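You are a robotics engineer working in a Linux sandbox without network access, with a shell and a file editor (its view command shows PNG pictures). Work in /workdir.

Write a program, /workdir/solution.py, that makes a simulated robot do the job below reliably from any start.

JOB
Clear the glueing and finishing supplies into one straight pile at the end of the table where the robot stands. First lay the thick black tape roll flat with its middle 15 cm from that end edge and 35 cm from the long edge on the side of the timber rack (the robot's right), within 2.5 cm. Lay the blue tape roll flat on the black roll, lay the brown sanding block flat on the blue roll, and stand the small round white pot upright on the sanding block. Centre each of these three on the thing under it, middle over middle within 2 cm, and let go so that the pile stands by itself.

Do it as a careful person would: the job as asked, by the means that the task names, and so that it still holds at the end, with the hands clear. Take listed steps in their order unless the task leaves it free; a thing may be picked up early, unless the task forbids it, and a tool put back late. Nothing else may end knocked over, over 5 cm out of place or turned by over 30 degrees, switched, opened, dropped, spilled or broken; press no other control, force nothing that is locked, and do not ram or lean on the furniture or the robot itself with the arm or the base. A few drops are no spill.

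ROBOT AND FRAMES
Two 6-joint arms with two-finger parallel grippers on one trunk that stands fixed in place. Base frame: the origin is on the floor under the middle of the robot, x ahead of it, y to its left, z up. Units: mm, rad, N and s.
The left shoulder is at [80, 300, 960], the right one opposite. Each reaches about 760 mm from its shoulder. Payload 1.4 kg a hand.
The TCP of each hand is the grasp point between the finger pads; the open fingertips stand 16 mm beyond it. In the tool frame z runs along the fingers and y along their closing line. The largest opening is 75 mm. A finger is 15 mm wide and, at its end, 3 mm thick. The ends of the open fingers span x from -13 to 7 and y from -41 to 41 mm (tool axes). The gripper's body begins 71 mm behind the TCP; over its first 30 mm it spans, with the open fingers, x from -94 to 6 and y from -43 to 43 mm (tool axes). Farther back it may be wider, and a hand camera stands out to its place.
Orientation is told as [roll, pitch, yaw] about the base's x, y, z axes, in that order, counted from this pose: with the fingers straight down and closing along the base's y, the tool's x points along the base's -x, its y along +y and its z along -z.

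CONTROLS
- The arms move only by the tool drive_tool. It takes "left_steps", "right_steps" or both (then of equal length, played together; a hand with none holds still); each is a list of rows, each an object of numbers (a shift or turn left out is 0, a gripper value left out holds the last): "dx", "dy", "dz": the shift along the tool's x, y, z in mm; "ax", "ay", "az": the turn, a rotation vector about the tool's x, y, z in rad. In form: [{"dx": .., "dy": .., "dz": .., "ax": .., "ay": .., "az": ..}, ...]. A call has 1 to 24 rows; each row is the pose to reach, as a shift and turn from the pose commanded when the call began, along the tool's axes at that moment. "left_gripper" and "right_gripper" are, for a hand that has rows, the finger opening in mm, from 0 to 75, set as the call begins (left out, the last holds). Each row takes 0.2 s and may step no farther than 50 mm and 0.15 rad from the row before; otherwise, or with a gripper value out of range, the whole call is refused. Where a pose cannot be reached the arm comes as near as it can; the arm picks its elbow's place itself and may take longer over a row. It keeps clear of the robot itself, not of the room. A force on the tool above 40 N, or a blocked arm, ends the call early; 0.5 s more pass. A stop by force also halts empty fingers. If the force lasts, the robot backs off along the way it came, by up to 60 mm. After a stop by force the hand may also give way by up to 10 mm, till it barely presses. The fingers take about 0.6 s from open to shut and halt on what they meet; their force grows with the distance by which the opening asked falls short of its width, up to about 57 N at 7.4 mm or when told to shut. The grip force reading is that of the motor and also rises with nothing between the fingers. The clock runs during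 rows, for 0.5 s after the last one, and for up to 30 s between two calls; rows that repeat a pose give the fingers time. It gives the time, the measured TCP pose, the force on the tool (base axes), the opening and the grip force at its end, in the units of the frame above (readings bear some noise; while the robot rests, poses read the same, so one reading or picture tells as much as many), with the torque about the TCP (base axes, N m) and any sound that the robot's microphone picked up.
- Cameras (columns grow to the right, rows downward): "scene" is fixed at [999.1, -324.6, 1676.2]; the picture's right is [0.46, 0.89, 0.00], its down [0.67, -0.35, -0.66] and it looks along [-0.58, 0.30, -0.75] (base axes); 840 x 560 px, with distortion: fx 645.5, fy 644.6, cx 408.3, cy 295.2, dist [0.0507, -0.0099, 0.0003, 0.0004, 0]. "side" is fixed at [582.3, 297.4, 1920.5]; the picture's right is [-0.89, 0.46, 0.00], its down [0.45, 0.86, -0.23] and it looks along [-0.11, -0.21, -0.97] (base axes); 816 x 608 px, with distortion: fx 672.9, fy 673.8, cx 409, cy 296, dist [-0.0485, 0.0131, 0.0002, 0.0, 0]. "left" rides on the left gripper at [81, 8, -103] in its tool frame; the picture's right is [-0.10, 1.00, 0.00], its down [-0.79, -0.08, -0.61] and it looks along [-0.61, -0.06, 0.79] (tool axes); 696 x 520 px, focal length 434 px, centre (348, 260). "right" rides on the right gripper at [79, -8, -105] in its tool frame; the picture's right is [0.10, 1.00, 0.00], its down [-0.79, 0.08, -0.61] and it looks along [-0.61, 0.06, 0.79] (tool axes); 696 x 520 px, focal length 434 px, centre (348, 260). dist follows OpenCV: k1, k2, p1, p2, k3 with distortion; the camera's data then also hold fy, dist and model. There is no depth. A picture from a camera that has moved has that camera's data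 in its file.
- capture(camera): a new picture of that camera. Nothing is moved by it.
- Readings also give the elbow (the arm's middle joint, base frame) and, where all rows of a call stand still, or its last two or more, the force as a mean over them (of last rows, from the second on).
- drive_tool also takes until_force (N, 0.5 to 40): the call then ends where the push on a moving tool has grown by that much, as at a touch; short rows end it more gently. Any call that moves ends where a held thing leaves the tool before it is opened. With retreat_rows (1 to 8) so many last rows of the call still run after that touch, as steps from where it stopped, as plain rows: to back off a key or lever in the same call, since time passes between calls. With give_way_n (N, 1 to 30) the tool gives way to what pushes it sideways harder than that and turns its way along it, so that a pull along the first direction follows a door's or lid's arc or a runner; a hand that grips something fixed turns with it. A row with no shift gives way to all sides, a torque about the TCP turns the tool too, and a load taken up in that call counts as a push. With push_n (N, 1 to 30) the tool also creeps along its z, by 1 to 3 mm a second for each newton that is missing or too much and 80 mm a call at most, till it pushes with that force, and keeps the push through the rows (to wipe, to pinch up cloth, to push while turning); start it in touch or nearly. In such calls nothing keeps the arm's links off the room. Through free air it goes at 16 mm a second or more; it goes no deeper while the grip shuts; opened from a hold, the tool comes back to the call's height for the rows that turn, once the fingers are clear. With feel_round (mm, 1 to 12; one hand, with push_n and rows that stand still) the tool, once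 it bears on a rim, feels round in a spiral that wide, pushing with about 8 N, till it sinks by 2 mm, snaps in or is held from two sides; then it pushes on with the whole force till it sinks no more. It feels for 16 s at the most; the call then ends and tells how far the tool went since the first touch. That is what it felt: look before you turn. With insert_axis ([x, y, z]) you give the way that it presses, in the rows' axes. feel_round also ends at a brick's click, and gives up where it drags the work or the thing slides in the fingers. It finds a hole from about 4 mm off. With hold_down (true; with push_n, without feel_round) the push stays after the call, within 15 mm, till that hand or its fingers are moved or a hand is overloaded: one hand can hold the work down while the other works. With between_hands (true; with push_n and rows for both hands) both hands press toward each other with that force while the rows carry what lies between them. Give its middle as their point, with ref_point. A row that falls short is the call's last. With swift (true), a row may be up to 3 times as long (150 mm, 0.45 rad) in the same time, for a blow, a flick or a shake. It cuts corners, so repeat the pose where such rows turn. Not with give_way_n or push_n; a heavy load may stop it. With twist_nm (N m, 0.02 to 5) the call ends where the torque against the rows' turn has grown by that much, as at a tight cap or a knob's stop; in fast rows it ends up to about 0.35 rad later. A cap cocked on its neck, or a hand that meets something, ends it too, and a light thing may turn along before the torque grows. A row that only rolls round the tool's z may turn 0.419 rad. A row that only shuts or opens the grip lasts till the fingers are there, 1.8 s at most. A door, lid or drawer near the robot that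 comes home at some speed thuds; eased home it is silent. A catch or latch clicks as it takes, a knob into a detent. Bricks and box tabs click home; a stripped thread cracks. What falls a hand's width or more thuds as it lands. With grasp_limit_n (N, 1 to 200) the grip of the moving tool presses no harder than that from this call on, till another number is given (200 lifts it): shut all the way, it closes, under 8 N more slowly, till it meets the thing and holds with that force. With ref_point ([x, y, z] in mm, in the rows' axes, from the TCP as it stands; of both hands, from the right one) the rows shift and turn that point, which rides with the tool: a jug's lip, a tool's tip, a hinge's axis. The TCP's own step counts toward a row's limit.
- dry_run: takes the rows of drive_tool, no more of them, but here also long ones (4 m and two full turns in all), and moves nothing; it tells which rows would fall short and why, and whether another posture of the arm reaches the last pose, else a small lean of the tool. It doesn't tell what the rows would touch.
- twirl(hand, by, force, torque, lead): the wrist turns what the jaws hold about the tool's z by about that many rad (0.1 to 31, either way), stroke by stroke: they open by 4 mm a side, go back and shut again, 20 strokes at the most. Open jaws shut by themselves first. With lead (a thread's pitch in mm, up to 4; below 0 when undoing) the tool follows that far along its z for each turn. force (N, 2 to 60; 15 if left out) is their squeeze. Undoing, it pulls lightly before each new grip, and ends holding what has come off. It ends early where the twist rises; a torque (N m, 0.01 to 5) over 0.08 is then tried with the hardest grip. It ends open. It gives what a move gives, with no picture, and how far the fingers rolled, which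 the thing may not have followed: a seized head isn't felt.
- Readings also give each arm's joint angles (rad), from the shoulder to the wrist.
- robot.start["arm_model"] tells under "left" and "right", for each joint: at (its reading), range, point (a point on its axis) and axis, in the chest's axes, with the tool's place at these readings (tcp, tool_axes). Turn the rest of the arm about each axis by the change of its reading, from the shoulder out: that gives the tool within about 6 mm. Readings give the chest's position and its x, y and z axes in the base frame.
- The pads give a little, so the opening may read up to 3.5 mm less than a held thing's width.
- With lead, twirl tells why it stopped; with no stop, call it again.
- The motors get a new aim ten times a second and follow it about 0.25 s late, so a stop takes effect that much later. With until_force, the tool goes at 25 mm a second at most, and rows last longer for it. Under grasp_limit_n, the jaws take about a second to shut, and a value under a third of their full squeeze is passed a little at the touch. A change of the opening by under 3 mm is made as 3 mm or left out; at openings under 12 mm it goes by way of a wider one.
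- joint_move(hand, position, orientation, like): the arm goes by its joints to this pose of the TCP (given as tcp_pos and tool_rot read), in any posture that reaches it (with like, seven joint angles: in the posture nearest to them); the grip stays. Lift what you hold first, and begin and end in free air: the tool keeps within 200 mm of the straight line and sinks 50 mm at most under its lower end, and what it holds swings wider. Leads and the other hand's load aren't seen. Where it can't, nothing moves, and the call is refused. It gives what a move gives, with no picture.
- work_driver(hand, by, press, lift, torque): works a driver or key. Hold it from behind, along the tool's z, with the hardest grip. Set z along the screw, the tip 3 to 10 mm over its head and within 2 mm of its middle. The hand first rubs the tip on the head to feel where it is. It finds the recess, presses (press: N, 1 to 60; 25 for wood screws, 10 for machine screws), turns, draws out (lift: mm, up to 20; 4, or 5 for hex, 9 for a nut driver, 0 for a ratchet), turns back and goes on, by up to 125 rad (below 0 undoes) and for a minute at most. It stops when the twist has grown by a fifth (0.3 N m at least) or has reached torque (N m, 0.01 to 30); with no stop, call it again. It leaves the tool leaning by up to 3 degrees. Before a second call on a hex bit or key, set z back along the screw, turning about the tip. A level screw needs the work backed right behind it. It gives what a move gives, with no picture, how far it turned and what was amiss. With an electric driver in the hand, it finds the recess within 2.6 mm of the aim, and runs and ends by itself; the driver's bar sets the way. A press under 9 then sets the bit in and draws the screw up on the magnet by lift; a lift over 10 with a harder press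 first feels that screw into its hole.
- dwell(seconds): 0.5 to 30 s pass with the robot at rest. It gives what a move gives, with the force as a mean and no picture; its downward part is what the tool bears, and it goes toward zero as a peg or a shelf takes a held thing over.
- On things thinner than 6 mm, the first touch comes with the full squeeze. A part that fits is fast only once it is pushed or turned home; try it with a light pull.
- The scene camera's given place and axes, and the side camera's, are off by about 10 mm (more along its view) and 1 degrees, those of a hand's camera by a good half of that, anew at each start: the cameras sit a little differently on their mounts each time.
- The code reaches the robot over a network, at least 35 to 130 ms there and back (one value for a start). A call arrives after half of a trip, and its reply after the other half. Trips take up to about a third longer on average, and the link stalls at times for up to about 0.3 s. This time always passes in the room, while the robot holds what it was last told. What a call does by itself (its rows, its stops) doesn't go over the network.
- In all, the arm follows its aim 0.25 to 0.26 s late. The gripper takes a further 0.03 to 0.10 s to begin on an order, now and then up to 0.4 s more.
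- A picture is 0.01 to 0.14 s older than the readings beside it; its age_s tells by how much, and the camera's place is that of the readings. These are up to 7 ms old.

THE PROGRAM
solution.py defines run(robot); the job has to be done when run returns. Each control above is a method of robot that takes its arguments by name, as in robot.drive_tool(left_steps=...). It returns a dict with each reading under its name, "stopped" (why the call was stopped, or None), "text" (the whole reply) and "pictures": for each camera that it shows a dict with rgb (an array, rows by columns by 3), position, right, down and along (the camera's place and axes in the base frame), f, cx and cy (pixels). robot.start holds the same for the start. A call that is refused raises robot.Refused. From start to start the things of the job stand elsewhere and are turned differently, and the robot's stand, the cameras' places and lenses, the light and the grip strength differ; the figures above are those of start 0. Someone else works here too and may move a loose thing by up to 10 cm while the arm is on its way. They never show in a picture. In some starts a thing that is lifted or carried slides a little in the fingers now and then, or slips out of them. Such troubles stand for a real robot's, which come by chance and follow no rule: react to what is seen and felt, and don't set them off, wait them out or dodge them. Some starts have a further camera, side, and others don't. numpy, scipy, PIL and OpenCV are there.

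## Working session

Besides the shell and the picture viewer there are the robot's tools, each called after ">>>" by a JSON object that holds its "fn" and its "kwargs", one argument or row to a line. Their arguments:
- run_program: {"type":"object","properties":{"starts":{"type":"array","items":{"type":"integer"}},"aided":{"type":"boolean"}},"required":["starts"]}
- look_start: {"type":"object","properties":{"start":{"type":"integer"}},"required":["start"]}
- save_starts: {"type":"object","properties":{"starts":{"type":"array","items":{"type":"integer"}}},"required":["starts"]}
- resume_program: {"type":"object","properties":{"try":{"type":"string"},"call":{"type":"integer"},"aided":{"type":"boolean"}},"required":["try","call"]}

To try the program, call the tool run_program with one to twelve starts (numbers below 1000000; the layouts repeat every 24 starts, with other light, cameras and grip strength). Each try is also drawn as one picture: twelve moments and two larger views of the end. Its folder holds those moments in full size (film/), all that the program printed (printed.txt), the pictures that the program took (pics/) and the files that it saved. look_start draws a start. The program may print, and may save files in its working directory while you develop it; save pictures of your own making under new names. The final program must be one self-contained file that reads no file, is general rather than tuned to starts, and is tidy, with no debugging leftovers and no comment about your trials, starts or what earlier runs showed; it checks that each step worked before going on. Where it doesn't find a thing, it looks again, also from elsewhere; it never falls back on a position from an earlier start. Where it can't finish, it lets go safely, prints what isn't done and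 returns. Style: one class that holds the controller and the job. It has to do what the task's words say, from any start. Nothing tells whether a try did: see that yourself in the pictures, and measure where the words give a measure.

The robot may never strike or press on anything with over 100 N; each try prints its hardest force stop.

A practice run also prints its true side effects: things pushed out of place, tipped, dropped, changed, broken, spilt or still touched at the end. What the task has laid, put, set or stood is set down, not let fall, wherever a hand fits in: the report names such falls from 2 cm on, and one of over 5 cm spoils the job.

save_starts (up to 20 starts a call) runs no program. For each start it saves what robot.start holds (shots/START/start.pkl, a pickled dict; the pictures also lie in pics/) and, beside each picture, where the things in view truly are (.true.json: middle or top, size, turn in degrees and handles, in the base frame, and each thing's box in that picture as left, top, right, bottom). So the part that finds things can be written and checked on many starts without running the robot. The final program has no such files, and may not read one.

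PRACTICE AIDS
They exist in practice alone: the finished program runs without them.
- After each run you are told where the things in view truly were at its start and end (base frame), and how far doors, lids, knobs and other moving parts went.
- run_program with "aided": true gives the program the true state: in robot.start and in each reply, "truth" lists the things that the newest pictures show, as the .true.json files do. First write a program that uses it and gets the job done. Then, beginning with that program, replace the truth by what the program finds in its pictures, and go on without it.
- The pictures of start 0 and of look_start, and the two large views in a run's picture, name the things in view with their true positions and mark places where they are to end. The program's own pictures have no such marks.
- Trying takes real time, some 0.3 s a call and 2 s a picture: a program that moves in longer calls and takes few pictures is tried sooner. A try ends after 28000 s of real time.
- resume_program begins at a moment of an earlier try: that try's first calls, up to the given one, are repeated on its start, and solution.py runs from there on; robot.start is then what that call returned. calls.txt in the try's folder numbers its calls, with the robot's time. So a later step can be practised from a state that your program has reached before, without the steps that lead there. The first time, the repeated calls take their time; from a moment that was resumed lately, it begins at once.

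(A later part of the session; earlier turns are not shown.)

```bash
cd /workdir && cat > summ.py <<'E'
import pickle, json, glob, os, numpy as np
for s in sorted(int(os.path.basename(p)) for p in glob.glob('shots/*')):
    if not os.path.exists(f'shots/{s}/start.pkl'): continue
    d=pickle.load(open(f'shots/{s}/start.pkl','rb'))
    th={}
    for f in glob.glob(f'shots/{s}/pics/*.true.json'):
        for t in json.load(open(f))['things']: th[t['name']]=t
    print(s, list(d['pictures']), 'scene',d['pictures']['scene']['position'], 'L',d['left_tcp_pos'],'R',d['right_tcp_pos'], d['chest position'])
    for n,t in th.items():
        if 'cordless screwdriver ' in n: continue
        print('    ',n,t.get('centre',t.get('top')),t.get('size'),t.get('yaw'),t.get('tilt'),t.get('foot_top_z'))
E
python3 summ.py | head -220
```

```text
0 ['scene', 'right', 'left', 'side'] scene [ 999.1 -324.6 1676.2] L [307.0, 297.9, 885.5] R [306.5, -298.2, 884.6] [0.1, -0.1, 960.0]
     duct tape [623.0, -88.0, 924.0] [115.0, 115.0, 48.0] -122.0 0 [900.0, 948.0]
     near table end [540.0, 90.0, 900.0] [800.0, 240.0] -90.0 None None
     masking tape [649.0, 159.0, 912.0] [112.0, 112.0, 25.0] -76.0 0 [900.0, 925.0]
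     sanding block [499.0, 176.0, 915.0] [110.0, 62.0, 30.0] 0.0 0 [900.0, 930.0]
     glue pot [447.0, -295.0, 923.0] [84.0, 82.0, 45.0] -55.0 0 [900.0, 945.0]
     number 5 battery pack [539.0, 346.0, 925.0] [112.0, 74.0, 50.0] 80.0 180 [900.0, 950.0]
     cordless screwdriver [536.0, 329.0, 1039.0] [127.0, 66.0, 178.0] 80.0 180 [950.0, 1128.0]
1 ['scene', 'right', 'left', 'side'] scene [ 375.2 -587.2 1651.5] L [301.6, 299.8, 891.1] R [305.8, -297.9, 884.4] [0.1, -0.0, 960.0]
     duct tape [652.0, -57.0, 924.0] [115.0, 115.0, 48.0] -150.0 0 [900.0, 948.0]
     near table end [540.0, 90.0, 900.0] [800.0, 240.0] -90.0 None None
     masking tape [658.0, 150.0, 912.0] [112.0, 112.0, 25.0] -90.0 0 [900.0, 925.0]
     sanding block [523.0, 225.0, 915.0] [110.0, 62.0, 30.0] 0.0 0 [900.0, 930.0]
     glue pot [512.0, -229.0, 923.0] [84.0, 82.0, 45.0] -7.0 0 [900.0, 945.0]
     number 5 battery pack [539.0, 346.0, 925.0] [112.0, 74.0, 50.0] 80.0 180 [900.0, 950.0]
     cordless screwdriver [536.0, 329.0, 1039.0] [127.0, 66.0, 178.0] 80.0 180 [950.0, 1128.0]
2 ['scene', 'right', 'left', 'side'] scene [1130.5 -132.7 1649.3] L [307.7, 300.4, 885.0] R [306.8, -301.3, 884.3] [-0.0, 0.1, 960.1]
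     duct tape [665.0, -170.0, 924.0] [115.0, 115.0, 48.0] 101.0 0 [900.0, 948.0]
     near table end [540.0, 90.0, 900.0] [800.0, 240.0] -90.0 None None
     masking tape [641.0, 190.0, 912.0] [112.0, 112.0, 25.0] -152.0 0 [900.0, 925.0]
     sanding block [473.0, 222.0, 915.0] [110.0, 62.0, 30.0] 0.0 0 [900.0, 930.0]
     glue pot [514.0, -198.0, 923.0] [84.0, 82.0, 45.0] -94.0 0 [900.0, 945.0]
     number 5 battery pack [539.0, 346.0, 925.0] [112.0, 74.0, 50.0] 80.0 180 [900.0, 950.0]
     cordless screwdriver [536.0, 329.0, 1039.0] [127.0, 66.0, 178.0] 80.0 180 [950.0, 1128.0]
3 ['scene', 'right', 'left', 'side'] scene [ 851.4  556.7 1707.5] L [305.4, 299.8, 885.3] R [307.0, -302.1, 884.5] [0.1, -0.1, 960.0]
     duct tape [644.0, -201.0, 924.0] [115.0, 115.0, 48.0] -119.0 0 [900.0, 948.0]
     near table end [540.0, 90.0, 900.0] [800.0, 240.0] -90.0 None None
     masking tape [636.0, 200.0, 912.0] [112.0, 112.0, 25.0] -2.0 0 [900.0, 925.0]
     sanding block [477.0, 118.0, 915.0] [110.0, 62.0, 30.0] 0.0 0 [900.0, 930.0]
     glue pot [486.0, -297.0, 923.0] [84.0, 82.0, 45.0] -120.0 0 [900.0, 945.0]
     number 5 battery pack [539.0, 346.0, 925.0] [112.0, 74.0, 50.0] 80.0 180 [900.0, 950.0]
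     cordless screwdriver [536.0, 329.0, 1039.0] [127.0, 66.0, 178.0] 80.0 180 [950.0, 1128.0]
4 ['scene', 'right', 'left', 'side'] scene [ 223.8 -622.3 1573.6] L [306.8, 299.8, 884.9] R [306.1, -300.1, 882.5] [-0.0, 0.0, 959.9]
     duct tape [638.0, -43.0, 924.0] [115.0, 115.0, 48.0] -7.0 0 [900.0, 948.0]
     near table end [540.0, 90.0, 900.0] [800.0, 240.0] -90.0 None None
     masking tape [638.0, 139.0, 912.0] [112.0, 112.0, 25.0] 98.0 0 [900.0, 925.0]
     sanding block [479.0, 238.0, 915.0] [110.0, 62.0, 30.0] 0.0 0 [900.0, 930.0]
     glue pot [578.0, -181.0, 923.0] [84.0, 82.0, 45.0] 107.0 0 [900.0, 945.0]
     number 5 battery pack [539.0, 346.0, 925.0] [112.0, 74.0, 50.0] 80.0 180 [900.0, 950.0]
     cordless screwdriver [536.0, 329.0, 1039.0] [127.0, 66.0, 178.0] 80.0 180 [950.0, 1128.0]
5 ['scene', 'right', 'left', 'side'] scene [1248.6  -36.  1546.6] L [305.9, 299.5, 884.4] R [306.3, -298.1, 884.7] [-0.0, -0.0, 960.2]
     duct tape [658.0, -115.0, 924.0] [115.0, 115.0, 48.0] -146.0 0 [900.0, 948.0]
     near table end [540.0, 90.0, 900.0] [800.0, 240.0] -90.0 None None
     masking tape [663.0, 186.0, 912.0] [112.0, 112.0, 25.0] 47.0 0 [900.0, 925.0]
     sanding block [501.0, 153.0, 915.0] [110.0, 62.0, 30.0] 0.0 0 [900.0, 930.0]
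     glue pot [511.0, -167.0, 923.0] [84.0, 82.0, 45.0] 4.0 0 [900.0, 945.0]
     number 5 battery pack [539.0, 346.0, 925.0] [112.0, 74.0, 50.0] 80.0 180 [900.0, 950.0]
     cordless screwdriver [536.0, 329.0, 1039.0] [127.0, 66.0, 178.0] 80.0 180 [950.0, 1128.0]
6 ['scene', 'right', 'left', 'side'] scene [ 891.6 -600.9 1519.3] L [306.3, 299.7, 884.9] R [306.0, -300.0, 884.1] [-0.0, -0.0, 960.0]
     duct tape [608.0, -191.0, 924.0] [115.0, 115.0, 48.0] -2.0 0 [900.0, 948.0]
     near table end [540.0, 140.0, 900.0] [800.0, 240.0] -90.0 None None
     masking tape [669.0, 240.0, 912.0] [112.0, 112.0, 25.0] -14.0 0 [900.0, 925.0]
     sanding block [530.0, 145.0, 915.0] [110.0, 62.0, 30.0] 0.0 0 [900.0, 930.0]
     glue pot [438.0, -171.0, 923.0] [84.0, 82.0, 45.0] 158.0 0 [900.0, 945.0]
     number 5 battery pack [539.0, 396.0, 925.0] [112.0, 74.0, 50.0] 80.0 180 [900.0, 950.0]
     cordless screwdriver [536.0, 379.0, 1039.0] [127.0, 66.0, 178.0] 80.0 180 [950.0, 1128.0]
8 ['scene', 'right', 'left', 'side'] scene [1204.2  -12.3 1601.8] L [307.3, 302.6, 885.9] R [308.3, -302.1, 885.0] [-0.0, 0.1, 959.9]
     duct tape [662.0, -123.0, 924.0] [115.0, 115.0, 48.0] -18.0 0 [900.0, 948.0]
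     near table end [540.0, 40.0, 900.0] [800.0, 240.0] -90.0 None None
     masking tape [668.0, 96.0, 912.0] [112.0, 112.0, 25.0] -169.0 0 [900.0, 925.0]
     sanding block [474.0, 126.0, 915.0] [110.0, 62.0, 30.0] 0.0 0 [900.0, 930.0]
     glue pot [491.0, -283.0, 923.0] [84.0, 82.0, 45.0] 28.0 0 [900.0, 945.0]
     number 5 battery pack [539.0, 296.0, 925.0] [112.0, 74.0, 50.0] 80.0 180 [900.0, 950.0]
     cordless screwdriver [536.0, 279.0, 1039.0] [127.0, 66.0, 178.0] 80.0 180 [950.0, 1128.0]
9 ['scene', 'right', 'left', 'side'] scene [1201.5  -38.4 1657.2] L [392.9, 299.5, 889.3] R [397.4, -302.6, 884.6] [0.0, 0.0, 959.9]
     duct tape [693.0, -120.0, 924.0] [115.0, 115.0, 48.0] 114.0 0 [900.0, 948.0]
     near table end [590.0, 90.0, 900.0] [800.0, 240.0] -90.0 None None
     masking tape [692.0, 153.0, 912.0] [112.0, 112.0, 25.0] 174.0 0 [900.0, 925.0]
     sanding block [549.0, 231.0, 915.0] [110.0, 62.0, 30.0] 0.0 0 [900.0, 930.0]
     glue pot [554.0, -243.0, 923.0] [84.0, 82.0, 45.0] 98.0 0 [900.0, 945.0]
     number 5 battery pack [589.0, 346.0, 925.0] [112.0, 74.0, 50.0] 80.0 180 [900.0, 950.0]
     cordless screwdriver [586.0, 329.0, 1039.0] [127.0, 66.0, 178.0] 80.0 180 [950.0, 1128.0]
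10 ['scene', 'right', 'left', 'side'] scene [1145.1 -193.6 1621.7] L [308.0, 297.9, 886.0] R [308.1, -300.3, 884.7] [0.1, 0.1, 960.1]
     duct tape [629.0, -272.0, 924.0] [115.0, 115.0, 48.0] 179.0 0 [900.0, 948.0]
     near table end [540.0, 40.0, 900.0] [800.0, 240.0] -90.0 None None
     masking tape [669.0, 140.0, 912.0] [112.0, 112.0, 25.0] -102.0 0 [900.0, 925.0]
     sanding block [443.0, 116.0, 915.0] [110.0, 62.0, 30.0] 0.0 0 [900.0, 930.0]
     glue pot [459.0, -292.0, 923.0] [84.0, 82.0, 45.0] -7.0 0 [900.0, 945.0]
     number 5 battery pack [539.0, 296.0, 925.0] [112.0, 74.0, 50.0] 80.0 180 [900.0, 950.0]
     cordless screwdriver [536.0, 279.0, 1039.0] [127.0, 66.0, 178.0] 80.0 180 [950.0, 1128.0]
11 ['scene', 'right', 'left', 'side'] scene [ 602.  -540.4 1697.2] L [307.9, 302.1, 885.6] R [308.6, -302.1, 884.8] [0.1, -0.0, 959.9]
     duct tape [631.0, -116.0, 924.0] [115.0, 115.0, 48.0] 52.0 0 [900.0, 948.0]
     near table end [540.0, 90.0, 900.0] [800.0, 240.0] -90.0 None None
     masking tape [664.0, 180.0, 912.0] [112.0, 112.0, 25.0] -108.0 0 [900.0, 925.0]
     sanding block [482.0, 153.0, 915.0] [110.0, 62.0, 30.0] 0.0 0 [900.0, 930.0]
     glue pot [504.0, -269.0, 923.0] [84.0, 82.0, 45.0] -135.0 0 [900.0, 945.0]
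     number 5 battery pack [539.0, 346.0, 925.0] [112.0, 74.0, 50.0] 80.0 180 [900.0, 950.0]
     cordless screwdriver [536.0, 329.0, 1039.0] [127.0, 66.0, 178.0] 80.0 180 [950.0, 1128.0]
12 ['scene', 'right', 'left', 'side'] scene [ 559.9 -704.9 1576.6] L [306.0, 298.0, 884.9] R [300.2, -245.7, 884.6] [0.1, 0.0, 959.9]
     duct tape [647.0, -140.0, 924.0] [115.0, 115.0, 48.0] -19.0 0 [900.0, 948.0]
     near table end [540.0, 40.0, 900.0] [800.0, 240.0] -90.0 None None
     masking tape [650.0, 133.0, 912.0] [112.0, 112.0, 25.0] -172.0 0 [900.0, 925.0]
     sanding block [462.0, 88.0, 915.0] [110.0, 62.0, 30.0] 0.0 0 [900.0, 930.0]
     glue pot [437.0, -259.0, 923.0] [84.0, 82.0, 45.0] 179.0 0 [900.0, 945.0]
     number 5 battery pack [539.0, 296.0, 925.0] [112.0, 74.0, 50.0] 80.0 180 [900.0, 950.0]
     cordless screwdriver [536.0, 279.0, 1039.0] [127.0, 66.0, 178.0] 80.0 180 [950.0, 1128.0]
13 ['scene', 'right', 'left', 'side'] scene [ 541.4 -650.6 1608.9] L [398.5, 303.2, 886.4] R [303.2, -302.1, 884.7] [0.3, -0.0, 959.9]
     duct tape [671.0, -221.0, 924.0] [115.0, 115.0, 48.0] -72.0 0 [900.0, 948.0]
     near table end [590.0, 90.0, 900.0] [800.0, 240.0] -90.0 None None
     masking tape [683.0, 180.0, 912.0] [112.0, 112.0, 25.0] 163.0 0 [900.0, 925.0]
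     sanding block [543.0, 217.0, 915.0] [110.0, 62.0, 30.0] 0.0 0 [900.0, 930.0]
     glue pot [519.0, -282.0, 923.0] [84.0, 82.0, 45.0] -170.0 0 [900.0, 945.0]
     number 5 battery pack [589.0, 346.0, 925.0] [112.0, 74.0, 50.0] 80.0 180 [900.0, 950.0]
     cordless screwdriver [586.0, 329.0, 1039.0] [127.0, 66.0, 178.0] 80.0 180 [950.0, 1128.0]
14 ['scene', 'right', 'left', 'side'] scene [1061.7  -64.5 1750.9] L [305.7, 300.9, 885.2] R [306.9, -300.4, 884.5] [0.0, -0.0, 959.9]
     duct tape [650.0, -272.0, 924.0] [115.0, 115.0, 48.0] 3.0 0 [900.0, 948.0]
     near table end [540.0, 40.0, 900.0] [800.0, 240.0] -90.0 None None
     masking tape [650.0, 146.0, 912.0] [112.0, 112.0, 25.0] -23.0 0 [900.0, 925.0]
     sanding block [502.0, 61.0, 915.0] [110.0, 62.0, 30.0] 0.0 0 [900.0, 930.0]
     glue pot [456.0, -198.0, 923.0] [84.0, 82.0, 45.0] -119.0 0 [900.0, 945.0]
     number 5 battery pack [539.0, 296.0, 925.0] [112.0, 74.0, 50.0] 80.0 180 [900.0, 950.0]
     cordless screwdriver [536.0, 279.0, 1039.0] [127.0, 66.0, 178.0] 80.0 180 [950.0, 1128.0]
15 ['scene', 'right', 'left', 'side'] scene [ 783.9  414.8 1801.1] L [306.0, 302.3, 885.0] R [308.3, -298.8, 884.4] [0.0, 0.1, 959.7]
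     duct tape [631.0, -291.0, 924.0] [115.0, 115.0, 48.0] -66.0 0 [900.0, 948.0]
     near table end [540.0, -10.0, 900.0] [800.0, 240.0] -90.0 None None
     masking tape [638.0, 46.0, 912.0] [112.0, 112.0, 25.0] 93.0 0 [900.0, 925.0]
     sanding block [510.0, 9.0, 915.0] [110.0, 62.0, 30.0] 0.0 0 [900.0, 930.0]
     glue pot [481.0, -319.0, 923.0] [84.0, 82.0, 45.0] 164.0 0 [900.0, 945.0]
     number 5 battery pack [539.0, 246.0, 925.0] [112.0, 74.0, 50.0] 80.0 180 [900.0, 950.0]
     cordless screwdriver [536.0, 229.0, 1039.0] [127.0, 66.0, 178.0] 80.0 180 [950.0, 1128.0]
16 ['scene', 'right', 'left', 'side'] scene [1079.1  481.6 1587.4] L [306.7, 300.0, 886.0] R [306.7, -299.9, 884.4] [0.0, -0.0, 960.1]
     duct tape [656.0, -249.0, 924.0] [115.0, 115.0, 48.0] -125.0 0 [900.0, 948.0]
     near table end [540.0, 40.0, 900.0] [800.0, 240.0] -90.0 None None
     masking tape [665.0, 123.0, 912.0] [112.0, 112.0, 25.0] -76.0 0 [900.0, 925.0]
     sanding block [515.0, 134.0, 915.0] [110.0, 62.0, 30.0] 0.0 0 [900.0, 930.0]
     glue pot [486.0, -251.0, 923.0] [84.0, 82.0, 45.0] 70.0 0 [900.0, 945.0]
     number 5 battery pack [539.0, 296.0, 925.0] [112.0, 74.0, 50.0] 80.0 180 [900.0, 950.0]
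     cordless screwdriver [536.0, 279.0, 1039.0] [127.0, 66.0, 178.0] 80.0 180 [950.0, 1128.0]
17 ['scene', 'right', 'left', 'side'] scene [ 627.3 -684.  1667. ] L [305.6, 298.4, 885.0] R [307.4, -299.6, 884.5] [0.1, -0.1, 959.9]
     duct tape [647.0, -327.0, 924.0] [115.0, 115.0, 48.0] -58.0 0 [900.0, 948.0]
     near table end [540.0, -10.0, 900.0] [800.0, 240.0] -90.0 None None
     masking tape [657.0, 90.0, 912.0] [112.0, 112.0, 25.0] 132.0 0 [900.0, 925.0]
     sanding block [470.0, 59.0, 915.0] [110.0, 62.0, 30.0] 0.0 0 [900.0, 930.0]
     glue pot [486.0, -254.0, 923.0] [84.0, 82.0, 45.0] 166.0 0 [900.0, 945.0]
     number 5 battery pack [539.0, 246.0, 925.0] [112.0, 74.0, 50.0] 80.0 180 [900.0, 950.0]
     cordless screwdriver [536.0, 229.0, 1039.0] [127.0, 66.0, 178.0] 80.0 180 [950.0, 1128.0]
18 ['scene', 'right', 'left', 'side'] scene [1191.5  326.5 1566.8] L [302.7, 302.6, 891.1] R [307.6, -302.7, 884.5] [0.0, 0.0, 960.1]
     duct tape [518.0, -127.0, 924.0] [115.0, 115.0, 48.0] 54.0 0 [900.0, 948.0]
     near table end [540.0, 90.0, 900.0] [800.0, 240.0] -90.0 None None
     masking tape [665.0, 185.0, 912.0] [112.0, 112.0, 25.0] -76.0 0 [900.0, 925.0]
     sanding block [507.0, 177.0, 915.0] [110.0, 62.0, 30.0] 0.0 0 [900.0, 930.0]
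     glue pot [458.0, -287.0, 923.0] [84.0, 82.0, 45.0] 76.0 0 [900.0, 945.0]
     number 5 battery pack [539.0, 346.0, 925.0] [112.0, 74.0, 50.0] 80.0 180 [900.0, 950.0]
     cordless screwdriver [536.0, 329.0, 1039.0] [127.0, 66.0, 178.0] 80.0 180 [950.0, 1128.0]
19 ['scene', 'right', 'left', 'side'] scene [ 208.9  556.6 1758.3] L [307.3, 297.8, 885.0] R [306.7, -297.9, 884.4] [-0.1, -0.2, 959.8]
     duct tape [577.0, -39.0, 924.0] [115.0, 115.0, 48.0] 179.0 0 [900.0, 948.0]
     near table end [540.0, 90.0, 900.0] [800.0, 240.0] -90.0 None None
     masking tape [669.0, 129.0, 912.0] [112.0, 112.0, 25.0] 80.0 0 [900.0, 925.0]
     sanding block [534.0, 107.0, 915.0] [110.0, 62.0, 30.0] 0.0 0 [900.0, 930.0]
     glue pot [477.0, -290.0, 923.0] [84.0, 82.0, 45.0] -73.0 0 [900.0, 945.0]
     number 5 battery pack [539.0, 346.0, 925.0] [112.0, 74.0, 50.0] 80.0 180 [900.0, 950.0]
     cordless screwdriver [536.0, 329.0, 1039.0] [127.0, 66.0, 178.0] 80.0 180 [950.0, 1128.0]
20 ['scene', 'right', 'left', 'side'] scene [ 441.2 -727.4 1553.9] L [306.4, 299.9, 885.7] R [303.6, -302.7, 884.7] [0.2, -0.1, 960.0]
     duct tape [613.0, -104.0, 924.0] [115.0, 115.0, 48.0] 116.0 0 [900.0, 948.0]
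     near table end [540.0, 40.0, 900.0] [800.0, 240.0] -90.0 None None
     masking tape [625.0, 110.0, 912.0] [112.0, 112.0, 25.0] -89.0 0 [900.0, 925.0]
     sanding block [484.0, 144.0, 915.0] [110.0, 62.0, 30.0] 0.0 0 [900.0, 930.0]
     glue pot [508.0, -303.0, 923.0] [84.0, 82.0, 45.0] -106.0 0 [900.0, 945.0]
     number 5 battery pack [539.0, 296.0, 925.0] [112.0, 74.0, 50.0] 80.0 180 [900.0, 950.0]
     cordless screwdriver [536.0, 279.0, 1039.0] [127.0, 66.0, 178.0] 80.0 180 [950.0, 1128.0]
21 ['scene', 'right', 'left', 'side'] scene [1201.9  128.8 1603.6] L [306.0, 300.2, 885.1] R [307.0, -299.2, 884.2] [-0.1, 0.0, 960.1]
     duct tape [586.0, -131.0, 924.0] [115.0, 115.0, 48.0] 132.0 0 [900.0, 948.0]
     near table end [540.0, -10.0, 900.0] [800.0, 240.0] -90.0 None None
     masking tape [658.0, 50.0, 912.0] [112.0, 112.0, 25.0] -90.0 0 [900.0, 925.0]
     sanding block [534.0, 86.0, 915.0] [110.0, 62.0, 30.0] 0.0 0 [900.0, 930.0]
     glue pot [487.0, -301.0, 923.0] [84.0, 82.0, 45.0] -157.0 0 [900.0, 945.0]
     number 5 battery pack [539.0, 246.0, 925.0] [112.0, 74.0, 50.0] 80.0 180 [900.0, 950.0]
     cordless screwdriver [536.0, 229.0, 1039.0] [127.0, 66.0, 178.0] 80.0 180 [950.0, 1128.0]
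22 ['scene', 'right', 'left', 'side'] scene [ 796.6 -651.7 1552.7] L [306.3, 297.8, 884.4] R [306.0, -301.6, 884.3] [0.0, 0.0, 960.2]
     duct tape [655.0, -112.0, 924.0] [115.0, 115.0, 48.0] -56.0 0 [900.0, 948.0]
     near table end [540.0, 40.0, 900.0] [800.0, 240.0] -90.0 None None
     masking tape [661.0, 140.0, 912.0] [112.0, 112.0, 25.0] -126.0 0 [900.0, 925.0]
     sanding block [443.0, 124.0, 915.0] [110.0, 62.0, 30.0] 0.0 0 [900.0, 930.0]
     glue pot [584.0, -296.0, 923.0] [84.0, 82.0, 45.0] 114.0 0 [900.0, 945.0]
     number 5 battery pack [539.0, 296.0, 925.0] [112.0, 74.0, 50.0] 80.0 180 [900.0, 950.0]
     cordless screwdriver [536.0, 279.0, 1039.0] [127.0, 66.0, 178.0] 80.0 180 [950.0, 1128.0]
23 ['scene', 'right', 'left', 'side'] scene [1083.8  575.  1664.7] L [305.2, 297.7, 886.2] R [394.7, -297.2, 884.3] [0.0, -0.1, 960.0]
     duct tape [562.0, 4.0, 924.0] [115.0, 115.0, 48.0] -152.0 0 [900.0, 948.0]
     near table end [590.0, 190.0, 900.0] [800.0, 240.0] -90.0 None None
     masking tape [713.0, 267.0, 912.0] [112.0, 112.0, 25.0] 74.0 0 [900.0, 925.0]
     sanding block [506.0, 222.0, 915.0] [110.0, 62.0, 30.0] 0.0 0 [900.0, 930.0]
     glue pot [564.0, -182.0, 923.0] [84.0, 82.0, 45.0] 112.0 0 [900.0, 945.0]
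     number 5 battery pack [589.0, 446.0, 925.0] [112.0, 74.0, 50.0] 80.0 180 [900.0, 950.0]
     cordless screwdriver [586.0, 429.0, 1039.0] [127.0, 66.0, 178.0] 80.0 180 [950.0, 1128.0]
24 ['scene', 'right', 'left', 'side'] scene [1380.5  399.1 1856.1] L [306.7, 300.6, 884.8] R [306.3, -302.4, 884.5] [0.2, 0.2, 959.8]
     duct tape [623.0, -88.0, 924.0] [115.0, 115.0, 48.0] -122.0 0 [900.0, 948.0]
     near table end [540.0, 90.0, 900.0] [800.0, 240.0] -90.0 None None
     masking tape [649.0, 159.0, 912.0] [112.0, 112.0, 25.0] -76.0 0 [900.0, 925.0]
     sanding block [499.0, 176.0, 915.0] [110.0, 62.0, 30.0] 0.0 0 [900.0, 930.0]
     glue pot [447.0, -295.0, 923.0] [84.0, 82.0, 45.0] -55.0 0 [900.0, 945.0]
     number 5 battery pack [539.0, 346.0, 925.0] [112.0, 74.0, 50.0] 80.0 180 [900.0, 950.0]
     cordless screwdriver [536.0, 329.0, 1039.0] [127.0, 66.0, 178.0] 80.0 180 [950.0, 1128.0]
25 ['scene', 'right', 'left', 'side'] scene [1199.4 -280.3 1516.3] L [302.0, 297.7, 891.2] R [305.6, -302.5, 884.4] [0.1, 0.0, 960.0]
     duct tape [652.0, -57.0, 924.0] [115.0, 115.0, 48.0] -150.0 0 [900.0, 948.0]
     near table end [540.0, 90.0, 900.0] [800.0, 240.0] -90.0 None None
     masking tape [658.0, 150.0, 912.0] [112.0, 112.0, 25.0] -90.0 0 [900.0, 925.0]
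     sanding block [523.0, 225.0, 915.0] [110.0, 62.0, 30.0] 0.0 0 [900.0, 930.0]
     glue pot [512.0, -229.0, 923.0] [84.0, 82.0, 45.0] -7.0 0 [900.0, 945.0]
     number 5 battery pack [539.0, 346.0, 925.0] [112.0, 74.0, 50.0] 80.0 180 [900.0, 950.0]
     cordless screwdriver [536.0, 329.0, 1039.0] [127.0, 66.0, 178.0] 80.0 180 [950.0, 1128.0]
26 ['scene', 'right', 'left', 'side'] scene [ 326.2 -489.2 1742.2] L [307.2, 299.7, 885.6] R [306.6, -302.3, 884.5] [0.0, -0.1, 959.9]
     duct tape [665.0, -170.0, 924.0] [115.0, 115.0, 48.0] 101.0 0 [900.0, 948.0]
     near table end [540.0, 90.0, 900.0] [800.0, 240.0] -90.0 None None
     masking tape [641.0, 190.0, 912.0] [112.0, 112.0, 25.0] -152.0 0 [900.0, 925.0]
     sanding block [473.0, 222.0, 915.0] [110.0, 62.0, 30.0] 0.0 0 [900.0, 930.0]
     glue pot [514.0, -198.0, 923.0] [84.0, 82.0, 45.0] -94.0 0 [900.0, 945.0]
     number 5 battery pack [539.0, 346.0, 925.0] [112.0, 74.0, 50.0] 80.0 180 [900.0, 950.0]
     cordless screwdriver [536.0, 329.0, 1039.0] [127.0, 66.0, 178.0] 80.0 180 [950.0, 1128.0]
27 ['scene', 'right', 'left', 'side'] scene [ 798.6 -495.2 1674.7] L [305.5, 300.2, 885.4] R [307.4, -300.0, 884.5] [0.0, 0.1, 959.9]
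     duct tape [644.0, -201.0, 924.0] [115.0, 115.0, 48.0] -119.0 0 [900.0, 948.0]
     near table end [540.0, 90.0, 900.0] [800.0, 240.0] -90.0 None None
     masking tape [636.0, 200.0, 912.0] [112.0, 112.0, 25.0] -2.0 0 [900.0, 925.0]
     sanding block [477.0, 118.0, 915.0] [110.0, 62.0, 30.0] 0.0 0 [900.0, 930.0]
     glue pot [486.0, -297.0, 923.0] [84.0, 82.0, 45.0] -120.0 0 [900.0, 945.0]
     number 5 battery pack [539.0, 346.0, 925.0] [112.0, 74.0, 50.0] 80.0 180 [900.0, 950.0]
     cordless screwdriver [536.0, 329.0, 1039.0] [127.0, 66.0, 178.0] 80.0 180 [950.0, 1128.0]
28 ['scene', 'right', 'left', 'side'] scene [  33.2 -427.1 1672.9] L [304.4, 302.0, 883.9] R [306.0, -299.9, 882.7] [0.0, -0.1, 959.9]
     duct tape [638.0, -43.0, 924.0] [115.0, 115.0, 48.0] -7.0 0 [900.0, 948.0]
     near table end [540.0, 90.0, 900.0] [800.0, 240.0] -90.0 None None
     masking tape [638.0, 139.0, 912.0] [112.0, 112.0, 25.0] 98.0 0 [900.0, 925.0]Exception ignored on flushing sys.stdout:
BrokenPipeError: [Errno 32] Broken pipe
```

```bash
cd /workdir && cat > mont.py <<'E'
import pickle, sys, numpy as np, cv2
def mont(ims, cols, w=500, h=350):
    out=[]
    for im,label in ims:
        t=cv2.resize(im,(w,h),interpolation=cv2.INTER_AREA).copy()
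        cv2.putText(t,label,(5,22),cv2.FONT_HERSHEY_SIMPLEX,0.7,(255,255,0),2)
        out.append(t)
    while len(out)%cols: out.append(np.zeros((h,w,3),np.uint8))
    return np.vstack([np.hstack(out[i:i+cols]) for i in range(0,len(out),cols)])
if __name__=='__main__':
    cam=sys.argv[1]; ss=[int(a) for a in sys.argv[3:]]
    ims=[(pickle.load(open(f'shots/{s}/start.pkl','rb'))['pictures'][cam]['rgb'],str(s)) for s in ss]
    cv2.imwrite(sys.argv[2],mont(ims,4)[:,:,::-1])
E
python3 mont.py scene /tmp/m1.png 1 2 3 4 5 6 8 9 10 11 12 13 14 15 16 17; python3 mont.py scene /tmp/m2.png 18 19 20 21 22 23 24 25 26 27 28 29 30 32 33 34;  python3 mont.py side /tmp/m3.png 1 2 3 4 5 6 8 9 10 11 12 13 14 15 16 17
```

```text
(no output)
```

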